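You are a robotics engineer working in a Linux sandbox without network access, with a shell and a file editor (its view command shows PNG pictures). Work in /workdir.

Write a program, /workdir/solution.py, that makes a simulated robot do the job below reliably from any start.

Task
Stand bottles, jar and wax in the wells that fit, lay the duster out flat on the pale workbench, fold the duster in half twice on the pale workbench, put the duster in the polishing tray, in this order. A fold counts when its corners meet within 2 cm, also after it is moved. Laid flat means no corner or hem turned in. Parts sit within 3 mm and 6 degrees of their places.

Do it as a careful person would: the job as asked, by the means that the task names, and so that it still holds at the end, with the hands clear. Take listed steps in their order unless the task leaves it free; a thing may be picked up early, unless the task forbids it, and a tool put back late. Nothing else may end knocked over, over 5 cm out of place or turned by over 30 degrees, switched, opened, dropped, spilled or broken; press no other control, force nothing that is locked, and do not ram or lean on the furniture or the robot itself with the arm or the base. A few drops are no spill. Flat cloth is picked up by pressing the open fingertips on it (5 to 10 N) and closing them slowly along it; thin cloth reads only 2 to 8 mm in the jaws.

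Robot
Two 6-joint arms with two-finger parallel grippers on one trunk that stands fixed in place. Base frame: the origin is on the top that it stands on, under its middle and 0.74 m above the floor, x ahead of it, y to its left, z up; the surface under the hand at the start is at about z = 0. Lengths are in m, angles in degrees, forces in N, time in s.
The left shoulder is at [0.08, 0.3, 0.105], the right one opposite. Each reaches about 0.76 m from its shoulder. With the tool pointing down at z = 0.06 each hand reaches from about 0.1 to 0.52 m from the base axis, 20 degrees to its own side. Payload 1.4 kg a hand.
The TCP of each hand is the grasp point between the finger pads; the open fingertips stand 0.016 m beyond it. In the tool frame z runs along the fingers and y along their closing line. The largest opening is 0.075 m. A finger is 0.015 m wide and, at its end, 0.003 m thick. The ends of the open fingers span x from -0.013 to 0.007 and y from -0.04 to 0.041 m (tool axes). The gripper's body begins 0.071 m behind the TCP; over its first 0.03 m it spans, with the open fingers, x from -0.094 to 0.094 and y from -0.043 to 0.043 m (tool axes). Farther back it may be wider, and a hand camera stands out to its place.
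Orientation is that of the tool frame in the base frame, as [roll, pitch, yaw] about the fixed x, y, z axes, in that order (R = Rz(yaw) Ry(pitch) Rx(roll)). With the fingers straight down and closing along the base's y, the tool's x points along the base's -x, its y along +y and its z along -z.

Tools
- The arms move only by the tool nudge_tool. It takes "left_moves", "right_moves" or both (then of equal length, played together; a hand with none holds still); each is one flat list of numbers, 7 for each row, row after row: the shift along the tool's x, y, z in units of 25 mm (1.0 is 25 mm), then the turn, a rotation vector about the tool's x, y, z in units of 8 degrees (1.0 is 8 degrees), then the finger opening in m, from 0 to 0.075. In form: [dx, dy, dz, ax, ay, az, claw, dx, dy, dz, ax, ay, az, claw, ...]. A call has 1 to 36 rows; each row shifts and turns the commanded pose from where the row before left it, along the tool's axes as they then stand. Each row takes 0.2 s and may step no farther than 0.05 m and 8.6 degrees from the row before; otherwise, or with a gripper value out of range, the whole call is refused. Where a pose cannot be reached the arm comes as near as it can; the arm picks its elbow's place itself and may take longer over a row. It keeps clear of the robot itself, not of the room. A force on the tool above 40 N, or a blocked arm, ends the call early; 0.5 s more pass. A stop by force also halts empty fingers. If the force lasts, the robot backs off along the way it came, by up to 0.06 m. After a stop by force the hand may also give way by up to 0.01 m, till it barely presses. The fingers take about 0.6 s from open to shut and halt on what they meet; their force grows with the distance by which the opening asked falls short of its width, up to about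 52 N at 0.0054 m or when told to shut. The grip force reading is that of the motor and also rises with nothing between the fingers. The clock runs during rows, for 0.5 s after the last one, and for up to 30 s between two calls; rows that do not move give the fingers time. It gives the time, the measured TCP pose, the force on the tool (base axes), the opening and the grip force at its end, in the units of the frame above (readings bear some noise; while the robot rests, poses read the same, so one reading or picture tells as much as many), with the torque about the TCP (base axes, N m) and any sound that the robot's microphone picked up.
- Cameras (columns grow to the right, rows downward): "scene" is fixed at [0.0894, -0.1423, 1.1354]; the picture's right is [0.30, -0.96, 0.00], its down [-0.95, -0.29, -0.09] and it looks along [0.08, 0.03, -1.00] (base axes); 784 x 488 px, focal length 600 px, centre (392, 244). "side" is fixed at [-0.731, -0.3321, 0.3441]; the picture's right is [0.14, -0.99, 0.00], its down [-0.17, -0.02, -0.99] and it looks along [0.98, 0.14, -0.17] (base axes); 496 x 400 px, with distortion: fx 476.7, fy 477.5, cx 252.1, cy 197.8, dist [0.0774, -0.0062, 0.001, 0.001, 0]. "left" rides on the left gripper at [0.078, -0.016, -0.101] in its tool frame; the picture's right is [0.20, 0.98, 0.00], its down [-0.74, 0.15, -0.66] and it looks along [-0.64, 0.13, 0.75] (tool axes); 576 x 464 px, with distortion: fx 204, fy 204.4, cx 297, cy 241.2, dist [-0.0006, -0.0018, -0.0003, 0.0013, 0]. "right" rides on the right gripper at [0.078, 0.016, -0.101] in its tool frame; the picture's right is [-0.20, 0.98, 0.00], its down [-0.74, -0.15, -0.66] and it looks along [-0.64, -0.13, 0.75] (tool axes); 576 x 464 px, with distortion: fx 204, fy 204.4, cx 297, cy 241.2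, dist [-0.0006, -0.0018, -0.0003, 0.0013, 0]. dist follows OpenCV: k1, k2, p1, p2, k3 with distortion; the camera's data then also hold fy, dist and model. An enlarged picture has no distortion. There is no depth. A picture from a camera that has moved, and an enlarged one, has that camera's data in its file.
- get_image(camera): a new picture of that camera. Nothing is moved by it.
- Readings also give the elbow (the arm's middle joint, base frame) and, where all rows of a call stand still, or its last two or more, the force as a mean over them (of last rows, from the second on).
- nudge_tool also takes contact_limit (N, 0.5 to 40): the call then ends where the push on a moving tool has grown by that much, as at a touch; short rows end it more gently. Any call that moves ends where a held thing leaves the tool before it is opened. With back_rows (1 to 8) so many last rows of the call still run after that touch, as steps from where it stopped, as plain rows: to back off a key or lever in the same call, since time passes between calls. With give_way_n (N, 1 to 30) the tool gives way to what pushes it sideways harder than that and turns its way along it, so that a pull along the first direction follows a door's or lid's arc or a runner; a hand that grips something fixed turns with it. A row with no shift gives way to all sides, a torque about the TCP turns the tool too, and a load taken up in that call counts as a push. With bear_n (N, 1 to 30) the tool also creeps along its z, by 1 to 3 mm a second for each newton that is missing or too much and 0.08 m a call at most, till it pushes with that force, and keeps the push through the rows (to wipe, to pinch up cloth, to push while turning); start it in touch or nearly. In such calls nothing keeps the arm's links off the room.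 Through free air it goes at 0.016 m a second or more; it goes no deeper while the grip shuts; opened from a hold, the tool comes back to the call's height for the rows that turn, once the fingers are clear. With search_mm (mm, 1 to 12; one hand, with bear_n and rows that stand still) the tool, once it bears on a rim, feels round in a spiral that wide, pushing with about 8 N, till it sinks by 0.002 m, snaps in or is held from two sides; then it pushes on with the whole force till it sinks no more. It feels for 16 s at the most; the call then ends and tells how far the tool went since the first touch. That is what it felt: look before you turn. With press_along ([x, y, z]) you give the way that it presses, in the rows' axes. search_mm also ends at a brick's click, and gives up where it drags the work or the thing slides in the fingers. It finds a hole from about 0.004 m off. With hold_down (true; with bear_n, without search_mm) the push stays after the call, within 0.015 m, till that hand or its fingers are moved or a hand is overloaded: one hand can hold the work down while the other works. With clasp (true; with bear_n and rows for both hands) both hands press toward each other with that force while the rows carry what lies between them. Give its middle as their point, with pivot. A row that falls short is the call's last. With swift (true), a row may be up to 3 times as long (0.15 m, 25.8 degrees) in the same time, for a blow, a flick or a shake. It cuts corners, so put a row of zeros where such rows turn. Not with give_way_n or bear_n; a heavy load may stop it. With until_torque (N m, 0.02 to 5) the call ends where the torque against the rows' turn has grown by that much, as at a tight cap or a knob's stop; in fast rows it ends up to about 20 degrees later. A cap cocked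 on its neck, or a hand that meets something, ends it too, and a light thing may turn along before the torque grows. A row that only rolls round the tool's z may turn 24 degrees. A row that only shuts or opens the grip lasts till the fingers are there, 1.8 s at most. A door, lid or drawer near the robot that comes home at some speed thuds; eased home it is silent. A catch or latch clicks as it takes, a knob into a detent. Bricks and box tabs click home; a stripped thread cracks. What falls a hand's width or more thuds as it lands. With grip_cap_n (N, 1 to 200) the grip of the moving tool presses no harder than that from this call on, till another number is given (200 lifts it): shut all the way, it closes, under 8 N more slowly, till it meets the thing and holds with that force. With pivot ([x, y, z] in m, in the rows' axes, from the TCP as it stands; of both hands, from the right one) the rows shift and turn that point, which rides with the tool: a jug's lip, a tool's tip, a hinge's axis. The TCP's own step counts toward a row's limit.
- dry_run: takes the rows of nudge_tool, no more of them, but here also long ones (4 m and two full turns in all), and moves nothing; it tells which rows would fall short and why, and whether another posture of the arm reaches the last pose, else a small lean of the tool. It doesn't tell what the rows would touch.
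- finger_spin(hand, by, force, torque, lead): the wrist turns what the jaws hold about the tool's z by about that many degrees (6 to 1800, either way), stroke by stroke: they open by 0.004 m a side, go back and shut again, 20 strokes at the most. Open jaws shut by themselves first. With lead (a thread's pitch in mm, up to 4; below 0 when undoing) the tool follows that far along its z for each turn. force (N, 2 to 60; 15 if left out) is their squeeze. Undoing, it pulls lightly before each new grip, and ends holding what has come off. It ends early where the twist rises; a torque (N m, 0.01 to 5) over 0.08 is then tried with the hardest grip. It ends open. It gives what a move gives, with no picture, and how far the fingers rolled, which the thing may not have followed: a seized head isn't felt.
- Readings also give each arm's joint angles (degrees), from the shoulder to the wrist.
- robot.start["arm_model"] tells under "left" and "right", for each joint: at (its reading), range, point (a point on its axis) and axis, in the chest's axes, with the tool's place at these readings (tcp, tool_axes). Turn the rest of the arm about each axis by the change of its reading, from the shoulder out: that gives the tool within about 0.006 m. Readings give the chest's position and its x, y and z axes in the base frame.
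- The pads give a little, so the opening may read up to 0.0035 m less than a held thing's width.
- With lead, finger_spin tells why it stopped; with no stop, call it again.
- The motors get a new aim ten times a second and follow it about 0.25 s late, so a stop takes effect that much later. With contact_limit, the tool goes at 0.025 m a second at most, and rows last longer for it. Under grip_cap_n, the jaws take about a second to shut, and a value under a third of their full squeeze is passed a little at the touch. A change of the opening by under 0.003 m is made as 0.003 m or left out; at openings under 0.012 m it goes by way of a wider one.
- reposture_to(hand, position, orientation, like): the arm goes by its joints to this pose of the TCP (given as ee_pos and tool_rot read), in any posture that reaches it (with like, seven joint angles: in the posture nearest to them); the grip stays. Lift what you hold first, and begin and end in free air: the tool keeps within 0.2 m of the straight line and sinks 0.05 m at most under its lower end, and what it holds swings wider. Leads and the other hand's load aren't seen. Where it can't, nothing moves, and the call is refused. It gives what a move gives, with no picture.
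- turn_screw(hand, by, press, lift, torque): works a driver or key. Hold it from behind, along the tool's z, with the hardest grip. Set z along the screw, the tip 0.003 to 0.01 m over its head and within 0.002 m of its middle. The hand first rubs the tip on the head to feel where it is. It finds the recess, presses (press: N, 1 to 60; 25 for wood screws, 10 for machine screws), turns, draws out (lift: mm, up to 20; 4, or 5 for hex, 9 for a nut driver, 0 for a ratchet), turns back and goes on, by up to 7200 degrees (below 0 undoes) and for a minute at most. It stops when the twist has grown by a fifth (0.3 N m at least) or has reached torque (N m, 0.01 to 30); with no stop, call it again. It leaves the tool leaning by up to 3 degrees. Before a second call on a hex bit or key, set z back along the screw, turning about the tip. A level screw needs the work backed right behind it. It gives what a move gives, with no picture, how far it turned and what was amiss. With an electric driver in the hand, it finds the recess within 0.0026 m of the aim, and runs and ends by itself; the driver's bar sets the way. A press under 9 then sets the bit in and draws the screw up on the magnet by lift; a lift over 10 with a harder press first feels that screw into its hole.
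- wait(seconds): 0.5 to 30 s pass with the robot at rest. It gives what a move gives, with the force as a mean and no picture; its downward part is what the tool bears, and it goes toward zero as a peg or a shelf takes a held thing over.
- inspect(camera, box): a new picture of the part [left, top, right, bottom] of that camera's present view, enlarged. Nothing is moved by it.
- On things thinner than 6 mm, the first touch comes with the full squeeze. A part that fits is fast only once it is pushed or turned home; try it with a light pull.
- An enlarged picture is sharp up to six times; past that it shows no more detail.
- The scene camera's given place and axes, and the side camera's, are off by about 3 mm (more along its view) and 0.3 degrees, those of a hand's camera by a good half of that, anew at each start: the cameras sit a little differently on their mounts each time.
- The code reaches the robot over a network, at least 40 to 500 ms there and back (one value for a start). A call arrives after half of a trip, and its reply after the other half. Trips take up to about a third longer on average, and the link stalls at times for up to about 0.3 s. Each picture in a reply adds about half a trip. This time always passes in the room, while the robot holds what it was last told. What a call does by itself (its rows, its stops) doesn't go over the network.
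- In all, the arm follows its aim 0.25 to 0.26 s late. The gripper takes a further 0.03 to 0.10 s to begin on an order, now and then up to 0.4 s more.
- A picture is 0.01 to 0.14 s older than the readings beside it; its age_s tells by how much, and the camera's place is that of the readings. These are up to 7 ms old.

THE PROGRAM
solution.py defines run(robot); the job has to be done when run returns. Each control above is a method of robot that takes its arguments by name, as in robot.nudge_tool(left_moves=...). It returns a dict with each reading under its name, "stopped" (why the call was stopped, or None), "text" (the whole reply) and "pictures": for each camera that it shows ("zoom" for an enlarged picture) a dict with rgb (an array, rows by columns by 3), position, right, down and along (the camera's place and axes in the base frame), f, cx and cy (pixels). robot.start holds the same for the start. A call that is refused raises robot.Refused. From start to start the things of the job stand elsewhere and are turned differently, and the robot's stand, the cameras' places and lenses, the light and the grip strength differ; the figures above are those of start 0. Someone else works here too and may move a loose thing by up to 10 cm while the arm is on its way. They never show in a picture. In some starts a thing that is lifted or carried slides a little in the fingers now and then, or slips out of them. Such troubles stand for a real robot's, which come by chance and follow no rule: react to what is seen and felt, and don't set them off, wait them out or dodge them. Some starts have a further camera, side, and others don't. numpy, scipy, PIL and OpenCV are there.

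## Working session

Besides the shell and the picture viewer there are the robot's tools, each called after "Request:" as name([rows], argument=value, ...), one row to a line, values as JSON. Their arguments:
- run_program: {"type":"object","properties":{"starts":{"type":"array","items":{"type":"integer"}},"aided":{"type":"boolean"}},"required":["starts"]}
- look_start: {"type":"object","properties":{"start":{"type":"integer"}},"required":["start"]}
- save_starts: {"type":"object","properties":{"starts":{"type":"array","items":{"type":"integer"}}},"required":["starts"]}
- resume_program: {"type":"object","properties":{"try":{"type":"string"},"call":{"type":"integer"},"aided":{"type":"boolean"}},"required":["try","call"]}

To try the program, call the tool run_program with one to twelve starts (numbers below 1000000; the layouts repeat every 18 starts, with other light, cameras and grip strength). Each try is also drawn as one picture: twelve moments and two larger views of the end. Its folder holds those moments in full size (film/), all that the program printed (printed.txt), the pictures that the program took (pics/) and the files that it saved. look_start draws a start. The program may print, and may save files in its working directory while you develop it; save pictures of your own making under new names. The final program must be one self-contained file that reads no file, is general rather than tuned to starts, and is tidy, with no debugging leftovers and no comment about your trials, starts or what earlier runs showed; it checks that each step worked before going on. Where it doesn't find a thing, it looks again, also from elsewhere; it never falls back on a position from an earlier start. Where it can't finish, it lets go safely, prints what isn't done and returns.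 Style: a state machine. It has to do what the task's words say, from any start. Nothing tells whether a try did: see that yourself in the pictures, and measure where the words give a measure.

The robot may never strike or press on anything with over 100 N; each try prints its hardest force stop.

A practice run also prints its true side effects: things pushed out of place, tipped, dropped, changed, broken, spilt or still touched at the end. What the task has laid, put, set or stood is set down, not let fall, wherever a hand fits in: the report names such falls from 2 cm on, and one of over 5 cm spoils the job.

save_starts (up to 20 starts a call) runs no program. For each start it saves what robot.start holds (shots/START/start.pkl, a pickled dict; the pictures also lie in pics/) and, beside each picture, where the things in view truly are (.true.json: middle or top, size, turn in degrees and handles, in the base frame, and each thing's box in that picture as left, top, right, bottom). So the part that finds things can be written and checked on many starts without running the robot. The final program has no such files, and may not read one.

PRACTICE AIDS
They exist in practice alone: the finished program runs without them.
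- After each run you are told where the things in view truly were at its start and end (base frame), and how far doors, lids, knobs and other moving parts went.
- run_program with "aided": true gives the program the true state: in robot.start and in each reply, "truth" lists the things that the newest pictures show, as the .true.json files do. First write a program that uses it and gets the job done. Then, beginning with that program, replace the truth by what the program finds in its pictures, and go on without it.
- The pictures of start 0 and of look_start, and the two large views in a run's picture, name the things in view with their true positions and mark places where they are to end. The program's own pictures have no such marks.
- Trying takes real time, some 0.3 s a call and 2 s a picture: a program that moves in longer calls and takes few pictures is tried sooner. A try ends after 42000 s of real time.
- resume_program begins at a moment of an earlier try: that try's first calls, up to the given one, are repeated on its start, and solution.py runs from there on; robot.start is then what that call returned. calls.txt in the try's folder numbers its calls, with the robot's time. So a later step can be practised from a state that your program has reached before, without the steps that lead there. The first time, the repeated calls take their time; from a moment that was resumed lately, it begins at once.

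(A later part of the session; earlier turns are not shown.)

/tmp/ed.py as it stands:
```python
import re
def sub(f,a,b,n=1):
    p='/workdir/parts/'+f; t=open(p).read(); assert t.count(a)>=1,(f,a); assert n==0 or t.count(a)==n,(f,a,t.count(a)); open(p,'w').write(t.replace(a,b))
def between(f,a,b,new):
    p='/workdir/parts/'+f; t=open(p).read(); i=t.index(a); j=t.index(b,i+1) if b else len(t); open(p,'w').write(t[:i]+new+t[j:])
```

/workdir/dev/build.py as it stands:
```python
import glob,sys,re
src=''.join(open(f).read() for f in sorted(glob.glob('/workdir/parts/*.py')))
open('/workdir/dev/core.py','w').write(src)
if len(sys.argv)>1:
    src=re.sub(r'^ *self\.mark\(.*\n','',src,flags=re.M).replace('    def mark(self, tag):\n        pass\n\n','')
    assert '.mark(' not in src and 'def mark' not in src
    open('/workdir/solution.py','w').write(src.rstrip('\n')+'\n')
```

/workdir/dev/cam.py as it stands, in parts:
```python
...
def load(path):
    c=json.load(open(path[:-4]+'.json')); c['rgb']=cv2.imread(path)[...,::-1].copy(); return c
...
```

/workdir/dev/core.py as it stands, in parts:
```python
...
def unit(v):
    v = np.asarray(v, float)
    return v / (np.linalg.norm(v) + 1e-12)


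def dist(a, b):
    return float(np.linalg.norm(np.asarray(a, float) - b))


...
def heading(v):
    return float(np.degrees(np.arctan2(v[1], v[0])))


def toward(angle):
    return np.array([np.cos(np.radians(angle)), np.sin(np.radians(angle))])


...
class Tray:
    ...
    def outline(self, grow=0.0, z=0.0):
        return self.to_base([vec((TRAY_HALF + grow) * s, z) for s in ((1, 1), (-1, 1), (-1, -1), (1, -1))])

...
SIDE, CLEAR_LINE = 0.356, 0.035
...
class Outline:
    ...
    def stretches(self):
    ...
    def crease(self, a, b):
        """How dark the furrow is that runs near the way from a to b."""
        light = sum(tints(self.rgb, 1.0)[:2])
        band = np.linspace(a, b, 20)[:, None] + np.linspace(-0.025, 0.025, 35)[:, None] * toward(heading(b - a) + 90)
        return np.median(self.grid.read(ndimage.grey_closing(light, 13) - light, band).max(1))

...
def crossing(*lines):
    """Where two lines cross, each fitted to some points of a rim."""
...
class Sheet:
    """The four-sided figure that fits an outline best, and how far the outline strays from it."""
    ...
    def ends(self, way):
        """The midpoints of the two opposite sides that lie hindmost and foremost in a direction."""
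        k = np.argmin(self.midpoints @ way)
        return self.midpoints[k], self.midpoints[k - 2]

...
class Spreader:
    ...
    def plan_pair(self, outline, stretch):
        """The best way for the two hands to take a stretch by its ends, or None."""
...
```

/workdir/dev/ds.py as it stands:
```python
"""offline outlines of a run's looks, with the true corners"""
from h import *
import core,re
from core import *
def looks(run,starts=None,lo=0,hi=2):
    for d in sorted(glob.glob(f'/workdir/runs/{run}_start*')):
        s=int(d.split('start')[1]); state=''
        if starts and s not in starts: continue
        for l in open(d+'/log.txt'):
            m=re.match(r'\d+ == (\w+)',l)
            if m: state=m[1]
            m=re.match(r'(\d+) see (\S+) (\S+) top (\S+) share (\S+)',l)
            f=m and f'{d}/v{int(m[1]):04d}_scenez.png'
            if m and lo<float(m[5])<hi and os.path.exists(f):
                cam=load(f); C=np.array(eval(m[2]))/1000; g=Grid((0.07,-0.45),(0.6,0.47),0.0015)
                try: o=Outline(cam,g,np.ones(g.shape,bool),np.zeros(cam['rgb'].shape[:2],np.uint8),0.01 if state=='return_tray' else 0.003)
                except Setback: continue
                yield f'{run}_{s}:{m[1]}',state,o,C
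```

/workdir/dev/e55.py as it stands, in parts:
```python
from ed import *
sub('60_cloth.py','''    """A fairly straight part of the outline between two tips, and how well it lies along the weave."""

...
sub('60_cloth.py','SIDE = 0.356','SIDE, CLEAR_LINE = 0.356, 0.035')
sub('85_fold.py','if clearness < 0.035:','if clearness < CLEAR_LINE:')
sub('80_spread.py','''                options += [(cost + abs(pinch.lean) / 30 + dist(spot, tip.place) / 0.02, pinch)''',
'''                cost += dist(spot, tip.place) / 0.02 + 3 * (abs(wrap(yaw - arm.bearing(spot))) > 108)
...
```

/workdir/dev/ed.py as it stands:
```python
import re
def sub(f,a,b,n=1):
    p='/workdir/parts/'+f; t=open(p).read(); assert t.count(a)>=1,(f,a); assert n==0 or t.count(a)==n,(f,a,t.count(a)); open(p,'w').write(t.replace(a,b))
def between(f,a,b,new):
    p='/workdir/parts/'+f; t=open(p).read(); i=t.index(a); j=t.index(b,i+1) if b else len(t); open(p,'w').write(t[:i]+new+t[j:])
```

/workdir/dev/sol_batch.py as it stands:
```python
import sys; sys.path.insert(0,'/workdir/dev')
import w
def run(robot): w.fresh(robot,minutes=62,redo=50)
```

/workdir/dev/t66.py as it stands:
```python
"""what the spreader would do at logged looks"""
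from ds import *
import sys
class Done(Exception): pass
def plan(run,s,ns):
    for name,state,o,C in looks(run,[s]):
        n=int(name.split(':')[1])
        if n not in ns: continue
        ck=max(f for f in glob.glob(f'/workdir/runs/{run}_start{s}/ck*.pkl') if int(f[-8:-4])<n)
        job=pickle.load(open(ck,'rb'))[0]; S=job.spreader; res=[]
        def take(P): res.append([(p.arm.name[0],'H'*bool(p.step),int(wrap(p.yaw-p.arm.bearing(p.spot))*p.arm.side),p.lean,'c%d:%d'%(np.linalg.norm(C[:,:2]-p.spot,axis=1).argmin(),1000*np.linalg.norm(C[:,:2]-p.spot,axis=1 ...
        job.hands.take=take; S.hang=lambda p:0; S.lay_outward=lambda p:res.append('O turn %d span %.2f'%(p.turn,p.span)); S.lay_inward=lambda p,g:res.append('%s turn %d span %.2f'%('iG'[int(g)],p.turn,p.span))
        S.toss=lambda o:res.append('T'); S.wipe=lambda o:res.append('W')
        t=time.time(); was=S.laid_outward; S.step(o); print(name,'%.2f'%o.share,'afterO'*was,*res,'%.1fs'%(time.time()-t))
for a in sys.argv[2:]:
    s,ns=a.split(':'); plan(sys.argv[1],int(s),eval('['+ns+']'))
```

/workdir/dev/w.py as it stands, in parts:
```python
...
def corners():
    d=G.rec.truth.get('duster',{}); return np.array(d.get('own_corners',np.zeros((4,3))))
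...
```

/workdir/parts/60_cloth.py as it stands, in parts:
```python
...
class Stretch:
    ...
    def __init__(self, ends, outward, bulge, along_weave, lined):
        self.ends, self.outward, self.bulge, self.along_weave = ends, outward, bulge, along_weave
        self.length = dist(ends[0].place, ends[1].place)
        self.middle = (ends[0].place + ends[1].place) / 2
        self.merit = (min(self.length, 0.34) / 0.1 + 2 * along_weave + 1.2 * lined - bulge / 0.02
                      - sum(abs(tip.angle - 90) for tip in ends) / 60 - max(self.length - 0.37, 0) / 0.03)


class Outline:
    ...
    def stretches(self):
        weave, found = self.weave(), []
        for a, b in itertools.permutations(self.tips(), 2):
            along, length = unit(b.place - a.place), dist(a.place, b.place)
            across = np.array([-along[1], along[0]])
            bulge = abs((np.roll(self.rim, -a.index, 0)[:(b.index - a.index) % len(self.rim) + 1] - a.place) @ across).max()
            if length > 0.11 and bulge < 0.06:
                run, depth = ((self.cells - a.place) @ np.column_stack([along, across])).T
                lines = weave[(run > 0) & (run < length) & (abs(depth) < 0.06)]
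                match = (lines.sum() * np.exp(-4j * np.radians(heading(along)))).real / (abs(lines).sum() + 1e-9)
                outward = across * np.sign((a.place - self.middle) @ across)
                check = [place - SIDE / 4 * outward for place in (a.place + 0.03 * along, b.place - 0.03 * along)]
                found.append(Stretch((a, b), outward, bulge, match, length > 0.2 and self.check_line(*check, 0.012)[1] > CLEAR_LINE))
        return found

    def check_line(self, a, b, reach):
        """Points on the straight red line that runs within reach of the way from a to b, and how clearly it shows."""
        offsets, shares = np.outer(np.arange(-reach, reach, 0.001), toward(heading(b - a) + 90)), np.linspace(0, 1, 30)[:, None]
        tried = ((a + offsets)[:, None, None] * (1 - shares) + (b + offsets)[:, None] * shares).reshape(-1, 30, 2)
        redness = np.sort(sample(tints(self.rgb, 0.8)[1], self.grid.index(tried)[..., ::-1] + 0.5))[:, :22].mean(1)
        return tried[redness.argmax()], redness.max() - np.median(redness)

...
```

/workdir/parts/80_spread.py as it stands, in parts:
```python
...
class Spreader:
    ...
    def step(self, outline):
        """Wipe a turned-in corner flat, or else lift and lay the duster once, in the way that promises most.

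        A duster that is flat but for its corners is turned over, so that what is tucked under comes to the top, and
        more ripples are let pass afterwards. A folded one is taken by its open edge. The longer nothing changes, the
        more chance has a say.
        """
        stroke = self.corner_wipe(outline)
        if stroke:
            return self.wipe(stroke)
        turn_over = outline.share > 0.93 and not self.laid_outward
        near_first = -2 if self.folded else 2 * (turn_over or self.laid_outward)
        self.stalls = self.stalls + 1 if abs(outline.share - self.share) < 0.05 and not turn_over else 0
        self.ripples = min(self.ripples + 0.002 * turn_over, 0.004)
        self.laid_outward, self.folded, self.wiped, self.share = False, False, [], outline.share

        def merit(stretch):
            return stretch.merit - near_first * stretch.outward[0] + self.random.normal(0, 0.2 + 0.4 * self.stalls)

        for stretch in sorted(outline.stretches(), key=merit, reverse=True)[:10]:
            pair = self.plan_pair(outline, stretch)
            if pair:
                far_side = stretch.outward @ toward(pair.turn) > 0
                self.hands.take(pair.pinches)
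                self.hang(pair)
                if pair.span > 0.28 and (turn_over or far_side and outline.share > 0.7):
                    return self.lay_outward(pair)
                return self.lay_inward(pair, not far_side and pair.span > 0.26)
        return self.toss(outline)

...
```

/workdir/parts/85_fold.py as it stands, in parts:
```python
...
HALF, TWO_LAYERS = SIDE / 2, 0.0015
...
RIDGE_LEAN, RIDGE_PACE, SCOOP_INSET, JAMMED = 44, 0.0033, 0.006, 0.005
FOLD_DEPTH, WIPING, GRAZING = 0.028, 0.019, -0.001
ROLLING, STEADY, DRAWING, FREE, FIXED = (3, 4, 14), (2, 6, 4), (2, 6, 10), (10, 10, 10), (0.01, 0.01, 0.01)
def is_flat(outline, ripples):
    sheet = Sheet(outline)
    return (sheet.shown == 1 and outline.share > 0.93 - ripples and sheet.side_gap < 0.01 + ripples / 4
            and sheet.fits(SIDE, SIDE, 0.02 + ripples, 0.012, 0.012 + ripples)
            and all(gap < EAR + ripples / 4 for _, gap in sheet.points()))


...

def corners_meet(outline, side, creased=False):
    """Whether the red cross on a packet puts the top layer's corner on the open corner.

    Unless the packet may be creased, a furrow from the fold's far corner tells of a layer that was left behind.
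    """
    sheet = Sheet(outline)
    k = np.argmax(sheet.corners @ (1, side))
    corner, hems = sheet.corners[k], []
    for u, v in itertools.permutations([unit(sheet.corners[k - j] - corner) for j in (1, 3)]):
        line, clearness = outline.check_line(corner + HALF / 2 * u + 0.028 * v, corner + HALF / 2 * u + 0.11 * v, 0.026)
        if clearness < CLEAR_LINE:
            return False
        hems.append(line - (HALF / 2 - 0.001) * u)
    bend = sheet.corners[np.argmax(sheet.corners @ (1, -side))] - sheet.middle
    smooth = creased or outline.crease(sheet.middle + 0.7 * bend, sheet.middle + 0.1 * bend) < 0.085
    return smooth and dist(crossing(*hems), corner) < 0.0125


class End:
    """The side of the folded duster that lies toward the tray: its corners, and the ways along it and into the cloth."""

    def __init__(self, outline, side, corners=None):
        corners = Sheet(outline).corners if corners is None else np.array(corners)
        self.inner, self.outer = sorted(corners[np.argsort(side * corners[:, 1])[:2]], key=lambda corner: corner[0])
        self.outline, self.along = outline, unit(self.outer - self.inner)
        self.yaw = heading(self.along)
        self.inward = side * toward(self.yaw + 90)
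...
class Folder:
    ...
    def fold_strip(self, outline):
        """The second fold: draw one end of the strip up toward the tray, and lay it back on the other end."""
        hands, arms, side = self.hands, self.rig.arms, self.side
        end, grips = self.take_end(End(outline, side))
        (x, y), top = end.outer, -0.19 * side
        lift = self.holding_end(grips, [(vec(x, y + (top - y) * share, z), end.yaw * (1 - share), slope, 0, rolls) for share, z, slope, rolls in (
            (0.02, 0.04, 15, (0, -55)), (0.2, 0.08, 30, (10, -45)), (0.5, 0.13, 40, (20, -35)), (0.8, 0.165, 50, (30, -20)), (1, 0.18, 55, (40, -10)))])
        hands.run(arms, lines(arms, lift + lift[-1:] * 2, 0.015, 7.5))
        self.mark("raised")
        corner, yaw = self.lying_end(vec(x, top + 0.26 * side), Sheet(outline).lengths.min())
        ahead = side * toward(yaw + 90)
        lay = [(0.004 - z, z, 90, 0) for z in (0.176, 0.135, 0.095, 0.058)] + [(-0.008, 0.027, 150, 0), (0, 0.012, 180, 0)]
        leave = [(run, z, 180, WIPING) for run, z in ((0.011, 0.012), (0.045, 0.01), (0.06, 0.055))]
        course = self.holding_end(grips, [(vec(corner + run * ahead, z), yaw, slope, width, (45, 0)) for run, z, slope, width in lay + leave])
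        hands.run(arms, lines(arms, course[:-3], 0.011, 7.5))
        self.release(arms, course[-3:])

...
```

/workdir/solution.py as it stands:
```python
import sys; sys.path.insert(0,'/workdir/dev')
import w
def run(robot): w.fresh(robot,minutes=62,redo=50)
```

View /workdir/view/m.png

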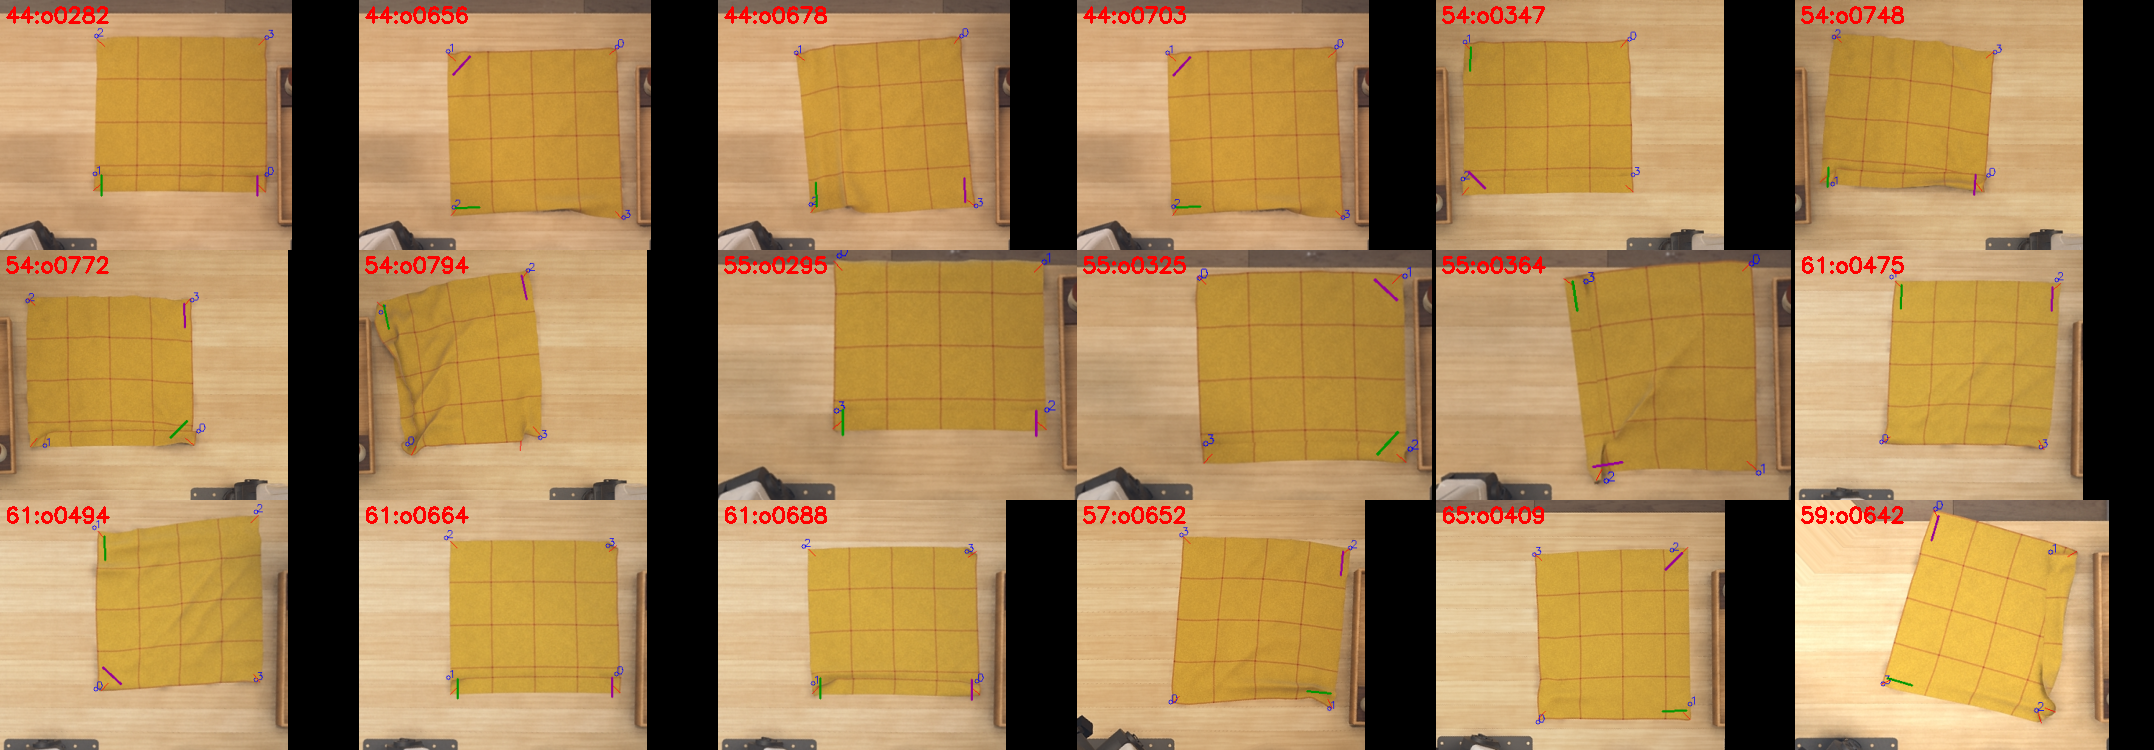

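```bash
cd /workdir; cat > dev/t67.py <<'E'
from ds import *
import sys
def plan(run,s,ns):
    for name,state,o,C in looks(run,[s]):
        n=int(name.split(':')[1])
        if n not in ns: continue
        ck=max(f for f in glob.glob(f'/workdir/runs/{run}_start{s}/ck*.pkl') if int(f[-8:-4])<n)
        job=pickle.load(open(ck,'rb'))[0]; S=job.spreader
        print(name,'stalls',S.stalls,'front %.2f'%job.room.front)
        for st in sorted(o.stretches(),key=lambda s:-s.merit)[:4]:
            p=S.plan_pair(o,st)
            print('   out %4d x %.2f len %.3f weave %.2f bulge %2d ang %d %d merit %.2f'%(heading(st.outward),st.middle[0],st.length,st.along_weave,1000*st.bulge,st.ends[0].angle,st.ends[1].angle,st.merit),p and ([(int(q.yaw-p.turn),q.lean) for q in p.pinches],int(p.turn),round(p.span,3)))
for a in sys.argv[2:]:
    s,ns=a.split(':'); plan(sys.argv[1],int(s),eval('['+ns+']'))
E
dev/py dev/t67.py 148 44:282 54:748,772 55:295,325 61:664,688 64:439,486,512
```

```text
148_44:282 stalls 0 front 0.55
   out  -90 x 0.35 len 0.315 weave 0.98 bulge  1 ang 90 92 merit 6.20 ([(0, 40), (90, 0)], -90, np.float64(0.246))
   out    0 x 0.50 len 0.348 weave 0.99 bulge  7 ang 92 99 merit 6.02 ([(-90, 0), (90, 0)], 0, np.float64(0.316))
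   out   89 x 0.35 len 0.310 weave 0.98 bulge  2 ang 99 91 merit 5.95 ([(-90, 10), (-45, 40)], 89, np.float64(0.275))
   out  179 x 0.19 len 0.353 weave 0.98 bulge  5 ang 91 90 merit 5.07 ([(-90, 0), (90, 0)], 0, np.float64(0.317))
148_54:748 stalls 0 front 0.71
   out   -6 x 0.50 len 0.334 weave 0.96 bulge  9 ang 85 98 merit 5.76 ([(-90, 10), (90, 0)], -6, np.float64(0.305))
   out  -94 x 0.34 len 0.292 weave 0.94 bulge  4 ang 90 85 merit 5.71 ([(45, 40), (90, 15)], -94, np.float64(0.243))
   out   84 x 0.36 len 0.308 weave 0.94 bulge  5 ang 98 92 merit 5.70 ([(-90, 5), (0, 35)], 84, np.float64(0.239))
   out  176 x 0.20 len 0.338 weave 0.92 bulge  9 ang 92 90 merit 4.69 ([(-90, 0), (90, 0)], -3, np.float64(0.302))
148_54:772 stalls 0 front 0.71
   out    0 x 0.49 len 0.340 weave 0.98 bulge  7 ang 86 98 merit 5.99 ([(-90, 0), (90, 0)], 0, np.float64(0.314))
   out   91 x 0.33 len 0.307 weave 0.94 bulge  6 ang 98 98 merit 5.54 ([(0, 30), (90, 0)], -88, np.float64(0.237))
   out  -89 x 0.34 len 0.303 weave 0.92 bulge  6 ang 75 86 merit 5.45 ([(45, 40), (90, 10)], -89, np.float64(0.255))
   out -179 x 0.18 len 0.339 weave 0.92 bulge  6 ang 98 75 merit 4.54 ([(-90, 0), (90, 0)], 0, np.float64(0.313))
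148_55:295 stalls 0 front 0.46
   out  -88 x 0.33 len 0.277 weave 0.98 bulge  2 ang 88 94 merit 5.70 ([(0, 35), (90, 10)], -88, np.float64(0.208))
   out   89 x 0.33 len 0.279 weave 0.97 bulge  6 ang 84 89 merit 5.49 ([(-90, 15), (-45, 35)], 89, np.float64(0.234))
   out  179 x 0.19 len 0.357 weave 0.98 bulge  3 ang 89 88 merit 5.16 ([(-90, 0), (90, 0)], 0, np.float64(0.321))
   out    0 x 0.47 len 0.350 weave 0.98 bulge  3 ang 94 84 merit 5.01 ([(-90, 0), (90, -5)], 0, np.float64(0.317))
148_55:325 stalls 0 front 0.46
   out    0 x 0.45 len 0.346 weave 0.98 bulge  6 ang 97 97 merit 5.98 ([(-90, 0), (90, -5)], 0, np.float64(0.319))
   out  -88 x 0.29 len 0.318 weave 0.97 bulge  3 ang 82 97 merit 5.87 ([(0, 35), (90, 0)], -88, np.float64(0.242))
   out   91 x 0.29 len 0.317 weave 0.98 bulge  5 ang 97 96 merit 5.84 ([(-90, 0), (0, 40)], 91, np.float64(0.246))
   out  179 x 0.13 len 0.342 weave 0.94 bulge  6 ang 96 82 merit 4.75 ([(-90, 0), (90, 0)], 0, np.float64(0.314))
148_61:664 stalls 0 front 0.60
   out   89 x 0.34 len 0.319 weave 0.97 bulge  3 ang 93 86 merit 6.01 ([(0, 40), (45, -25)], -90, np.float64(0.225))
   out  -88 x 0.34 len 0.297 weave 0.98 bulge  3 ang 89 109 merit 5.61 ([(0, 40), (90, 0)], -88, np.float64(0.236))
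   out -179 x 0.19 len 0.353 weave 0.97 bulge  3 ang 86 89 merit 5.08 ([(-90, 0), (90, 0)], 0, np.float64(0.317))
   out   -2 x 0.49 len 0.348 weave 0.96 bulge 16 ang 109 93 merit 4.11 ([(-90, 0), (45, 10)], -2, np.float64(0.283))
148_61:688 stalls 0 front 0.60
   out   91 x 0.34 len 0.301 weave 0.94 bulge  4 ang 91 93 merit 5.79 None
   out   -1 x 0.48 len 0.350 weave 0.98 bulge 10 ang 106 91 merit 5.74 ([(-90, 0), (45, 10)], -1, np.float64(0.289))
   out  -88 x 0.33 len 0.297 weave 0.96 bulge  2 ang 90 106 merit 5.67 ([(0, 35), (90, 0)], -88, np.float64(0.234))
   out  179 x 0.18 len 0.348 weave 0.95 bulge  5 ang 93 90 merit 4.97 ([(-90, 0), (90, 0)], 0, np.float64(0.312))
148_64:439 stalls 1 front 0.56
   out -178 x 0.14 len 0.302 weave 0.97 bulge  7 ang 104 91 merit 5.54 ([(-90, 0), (90, 15)], 1, np.float64(0.268))
   out   -2 x 0.48 len 0.302 weave 0.86 bulge  6 ang 49 96 merit 4.81 ([(-90, 5), (90, 0)], -2, np.float64(0.254))
   out  -91 x 0.31 len 0.330 weave 0.72 bulge 14 ang 91 49 merit 4.50 ([(45, 30), (90, 0)], -91, np.float64(0.289))
   out   88 x 0.31 len 0.348 weave 0.93 bulge 12 ang 96 104 merit 4.29 ([(0, 25), (90, -10)], -91, np.float64(0.275))
148_64:486 stalls 0 front 0.56
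   out  -88 x 0.31 len 0.338 weave 0.91 bulge  5 ang 90 88 merit 6.12 ([(0, 35), (90, 0)], -88, np.float64(0.269))
   out -175 x 0.13 len 0.307 weave 0.98 bulge  3 ang 90 90 merit 6.01 ([(-90, 0), (90, 10)], 4, np.float64(0.277))
   out    1 x 0.48 len 0.304 weave 0.97 bulge  5 ang 88 94 merit 5.83 ([(-90, 0), (45, 5)], 1, np.float64(0.238))
   out   91 x 0.30 len 0.353 weave 0.96 bulge  4 ang 94 90 merit 5.01 ([(-90, 0), (-45, 35)], 91, np.float64(0.307))
148_64:512 stalls 1 front 0.56
   out  -89 x 0.31 len 0.353 weave 0.99 bulge  2 ang 86 89 merit 6.36 ([(-90, 0), (-45, 25)], 90, np.float64(0.289))
   out    1 x 0.48 len 0.312 weave 0.98 bulge  5 ang 89 96 merit 5.88 ([(-90, 0), (45, 5)], 1, np.float64(0.249))
   out -179 x 0.13 len 0.315 weave 0.92 bulge  3 ang 97 86 merit 5.83 ([(-90, 0), (90, 10)], 0, np.float64(0.286))
   out   90 x 0.30 len 0.351 weave 0.93 bulge  6 ang 96 97 merit 4.69 ([(-90, 0), (-45, 40)], 90, np.float64(0.308))
```

```bash
cd /workdir; cat > dev/e56.py <<'E'
from ed import *
sub('60_cloth.py','''        self.merit = (min(self.length, 0.34) / 0.1 + 2 * along_weave + 1.2 * lined - bulge / 0.02''',
'''        whole = lined * np.interp(self.length, (0.31, 0.335), (0.3, 2))
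        self.merit = (min(self.length, 0.34) / 0.1 + 2 * along_weave + whole - bulge / 0.02''')
sub('60_cloth.py','self.check_line(*check, 0.012)','self.check_line(*check, 0.015)')
E
(cd dev && python3 e56.py) && python3 dev/build.py; dev/py dev/t66.py 148 64:274,299,367,396,418,439,464,486,512,538,585,612,662,685,713,757 44:282,329,656,678,703,725 54:347,395,748,772,794 55:295,325,364,422,491 61:475,494,553,664,688 57:605,652 65:409,384,514 59:642,681 60:774
```

```text
148_64:274 0.53 afterO [('l', '', -67, 0, 'c2:21'), ('r', '', -52, 5, 'c1:19')] G turn -5 span 0.26 0.4s
148_64:299 0.74  [('l', '', -69, 0, 'c3:35'), ('r', '', 24, 10, 'c0:31')] i turn 4 span 0.24 0.4s
148_64:367 0.55 afterO [('l', '', -63, 0, 'c2:31'), ('r', '', -56, 5, 'c1:36')] G turn 0 span 0.26 0.4s
148_64:396 0.89  [('l', '', 0, 35, 'c0:37'), ('r', '', 67, 0, 'c1:32')] O turn -92 span 0.31 0.5s
148_64:418 0.85  [('l', '', 1, 35, 'c0:40'), ('r', '', 63, 0, 'c1:33')] O turn -91 span 0.30 0.5s
148_64:439 0.82  [('l', '', -30, 0, 'c2:27'), ('r', '', -39, 15, 'c1:33')] G turn 1 span 0.27 0.4s
148_64:464 0.89  [('l', '', 76, 0, 'c1:33'), ('r', '', -17, 25, 'c0:36')] G turn 89 span 0.29 0.5s
148_64:486 0.85  [('l', '', -41, 35, 'c0:33'), ('r', '', 62, 0, 'c1:34')] i turn -88 span 0.27 0.5s
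148_64:512 0.88  [('l', '', -38, 0, 'c2:27'), ('r', '', -29, 10, 'c1:33')] G turn 0 span 0.29 0.4s
148_64:538 0.86  [('l', '', 75, 0, 'c1:33'), ('r', '', -16, 25, 'c0:37')] G turn 89 span 0.28 0.5s
148_64:585 0.57 afterO [('l', '', -59, 5, 'c3:13'), ('r', '', -63, -5, 'c0:36')] G turn 3 span 0.28 0.4s
148_64:612 0.90  [('l', '', 78, 0, 'c0:33'), ('r', '', -18, 25, 'c1:38')] G turn 91 span 0.29 0.5s
148_64:662 0.53 afterO [('l', '', -64, 15, 'c3:69'), ('r', '', -52, 5, 'c2:34')] i turn -6 span 0.21 0.4s
148_64:685 0.80  [('l', '', -82, 0, 'c0:39'), ('r', '', -60, 10, 'c1:29')] O turn 0 span 0.31 0.4s
148_64:713 0.93  [('l', '', -69, 5, 'c3:9'), ('r', '', -69, 10, 'c0:36')] O turn 1 span 0.28 0.4s
148_64:757 0.63 afterO [('l', '', -80, 0, 'c2:39'), ('r', '', -44, 0, 'c1:28')] G turn -4 span 0.27 0.4s
148_44:282 0.88  [('l', '', -74, 0, 'c2:42'), ('r', '', -68, 0, 'c3:38')] O turn 0 span 0.32 0.4s
148_44:329 0.62 afterO [('l', 'H', -66, 0, 'c1:21'), ('r', 'H', -58, 0, 'c0:22')] G turn 0 span 0.30 0.4s
148_44:656 0.93  [('l', '', 53, 0, 'c2:28'), ('r', '', 5, 40, 'c1:39')] O turn 90 span 0.29 0.5s
148_44:678 0.92  [('l', '', -47, 0, 'c2:24'), ('r', '', -37, 5, 'c3:38')] G turn 2 span 0.30 0.4s
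148_44:703 0.93  [('l', '', 54, 0, 'c2:31'), ('r', '', 4, 35, 'c1:40')] O turn 91 span 0.29 0.5s
148_44:725 0.90  [('l', '', -72, 0, 'c1:36'), ('r', '', -68, 0, 'c0:38')] O turn 5 span 0.31 0.4s
148_54:347 0.87  [('l', '', -65, 0, 'c1:37'), ('r', '', -76, 0, 'c0:38')] O turn 1 span 0.31 0.4s
148_54:395 0.75 afterO [('l', 'H', -62, 0, 'c2:17'), ('r', 'H', -58, 0, 'c3:22')] G turn -4 span 0.31 0.4s
148_54:748 0.82  [('l', '', -71, 10, 'c2:29'), ('r', '', -69, 0, 'c3:37')] O turn -6 span 0.31 0.4s
148_54:772 0.84  [('l', '', -67, 0, 'c2:29'), ('r', '', -73, 0, 'c3:35')] O turn 0 span 0.31 0.4s
148_54:794 0.82  [('l', '', -56, 0, 'c1:15'), ('r', '', -82, 0, 'c2:36')] O turn 11 span 0.29 0.4s
148_55:295 0.78  [('l', 'H', -52, 0, 'c3:22'), ('r', 'H', -39, 0, 'c2:28')] G turn 0 span 0.32 0.4s
148_55:325 0.88  [('l', '', -71, 0, 'c0:30'), ('r', '', -66, -5, 'c1:34')] O turn 0 span 0.32 0.4s
148_55:364 0.83  [('l', '', -40, 35, 'c0:34'), ('r', '', 67, 0, 'c1:40')] i turn -88 span 0.28 0.4s
148_55:422 0.39 afterO [('l', 'H', -64, 0, 'c3:19'), ('r', 'H', -62, 0, 'c2:24')] G turn 2 span 0.32 0.4s
148_55:491 0.30 afterO [('l', 'H', -80, 0, 'c0:18'), ('r', 'H', -52, 0, 'c1:25')] G turn -4 span 0.31 0.4s
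148_61:475 0.93  [('l', 'H', -54, 0, 'c0:25'), ('r', 'H', -31, 0, 'c3:13')] O turn -2 span 0.30 0.4s
148_61:494 0.92  [('l', '', -68, 10, 'c1:48'), ('r', '', 16, 25, 'c2:35')] i turn 5 span 0.27 0.4s
148_61:553 0.63 afterO [('l', '', -72, 0, 'c2:38'), ('r', '', 31, 0, 'c3:30')] G turn 0 span 0.27 0.4s
148_61:664 0.88  [('l', '', -76, 40, 'c2:44'), ('r', '', 117, -25, 'c1:34')] i turn -90 span 0.23 0.5s
148_61:688 0.85  [('l', '', -76, 0, 'c2:44'), ('r', '', -18, 10, 'c3:30')] O turn -1 span 0.29 0.4s
148_57:605 0.61  [('l', '', 58, 0, 'c1:38'), ('r', '', -1, 35, 'c0:46')] i turn 91 span 0.29 0.5s
148_57:652 0.92  [('l', '', 66, 0, 'c1:40'), ('r', '', -63, 20, 'c2:37')] i turn 83 span 0.25 0.5s
148_65:384 0.53 afterO [('l', '', -68, 0, 'c0:41'), ('r', '', -54, 0, 'c1:14')] G turn -2 span 0.27 0.4s
148_65:409 0.87  [('l', '', 60, 0, 'c0:40'), ('r', '', 3, 35, 'c3:41')] O turn 91 span 0.30 0.5s
148_65:514 0.50 afterO [('l', '', -66, 0, 'c0:41'), ('r', '', -68, -5, 'c3:37')] G turn 2 span 0.32 0.4s
148_59:642 0.83  [('l', '', 19, 0, 'c3:34'), ('r', '', -28, 40, 'c0:37')] i turn 73 span 0.28 0.4s
148_59:681 0.56 afterO [('l', '', 51, 35, 'c1:39'), ('r', '', -60, 25, 'c0:53')] i turn 82 span 0.14 0.5s
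148_60:774 0.89  [('l', '', -75, 0, 'c0:29'), ('r', '', -66, 0, 'c3:35')] O turn 0 span 0.32 0.4s
```

```bash
cd /workdir; cat > dev/e57.py <<'E'
from ed import *
sub('85_fold.py','outline.share > 0.93 - ripples and','outline.share > 0.955 - 5 * ripples and')
sub('80_spread.py','self.ripples = min(self.ripples + 0.002 * turn_over, 0.004)','self.ripples = 0.0 if self.folded else min(self.ripples + 0.001 * turn_over, 0.004)')
between('85_fold.py','def corners_meet(','class End:','''def corners_meet(outline, side, moved=False):
    """Whether the red cross on a packet puts the top layer's corner on the open corner.

    Until the packet has been moved, a step in its outline tells of a shifted layer, and a furrow from the fold's far
    corner of one that was left behind.
    """
    sheet = Sheet(outline)
    k = np.argmax(sheet.corners @ (1, side))
    corner, hems = sheet.corners[k], []
    for u, v in itertools.permutations([unit(sheet.corners[k - j] - corner) for j in (1, 3)]):
        line, clearness = outline.check_line(corner + HALF / 2 * u + 0.028 * v, corner + HALF / 2 * u + 0.11 * v, 0.026)
        if clearness < CLEAR_LINE:
            return False
        hems.append(line - (HALF / 2 - 0.001) * u)
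    offset = dist(crossing(*hems), corner)
    if moved:
        return offset < 0.018
    bend = sheet.corners[np.argmax(sheet.corners @ (1, -side))] - sheet.middle
    return offset < 0.0135 and sheet.stray < 0.008 and outline.crease(sheet.middle + 0.7 * bend, sheet.middle + 0.1 * bend) < 0.085


''')
sub('85_fold.py','''        ahead = side * toward(yaw + 90)
''','''        ahead = side * toward(yaw + 90)
        corner = corner + SHRINK * toward(yaw) - WIPED_ON * ahead
''')
sub('85_fold.py','FOLD_DEPTH, WIPING, GRAZING = 0.028, 0.019, -0.001','FOLD_DEPTH, WIPING, GRAZING, SHRINK, WIPED_ON = 0.028, 0.019, -0.001, 0.007, 0.003')
E
cat dev/ed.py; (cd dev && python3 e57.py) && python3 dev/build.py; grep -n -A3 "^class End" parts/85_fold.py | head; grep -n -B3 "^class End" parts/85_fold.py
```

```text
import re
def sub(f,a,b,n=1):
    p='/workdir/parts/'+f; t=open(p).read(); assert t.count(a)>=1,(f,a); assert n==0 or t.count(a)==n,(f,a,t.count(a)); open(p,'w').write(t.replace(a,b))
def between(f,a,b,new):
    p='/workdir/parts/'+f; t=open(p).read(); i=t.index(a); j=t.index(b,i+1) if b else len(t); open(p,'w').write(t[:i]+new+t[j:])
49:class End:
50-    """The side of the folded duster that lies toward the tray: its corners, and the ways along it and into the cloth."""
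51-
52-    def __init__(self, outline, side, corners=None):
46-    return offset < 0.0135 and sheet.stray < 0.008 and outline.crease(sheet.middle + 0.7 * bend, sheet.middle + 0.1 * bend) < 0.085
47-
48-
49:class End:
```

```bash
cd /workdir; dev/py dev/reach.py | tail -5; cp dev/sol_batch.py solution.py
```

```text
   press ['[81,66,170,9]', '[143,78,214,9]', '[23,55,135,7]', '[77,61,171,6]', '[93,77,176,9]', '[119,64,192,7]', '[61,57,154,6]']
0 -1 -90 gx 0.244 ['[31,7,37,9]', '[31,7,37,10]', '[31,7,17,10]', '[18,7,37,9]', '[31,7,37,6]', '[31,7,37,9]', '[31,7,37,9]']
   fold ['[51,7,28,6]', '[67,7,25,6]', '[32,7,27,6]', '[15,7,28,6]', '[79,7,25,6]', '[29,7,27,6]', '[44,7,28,6]']
   align ['[180,77,251,19]', '[182,77,249,13]', '[179,77,254,13]'] ['[135,77,228,13]', '[126,77,224,13]', '[145,77,233,13]']
   press ['[47,66,170,9]', '[56,69,181,4]', '[41,57,154,6]', '[26,64,192,7]', '[96,69,153,9]', '[18,61,171,6]', '[66,55,135,7]']
```

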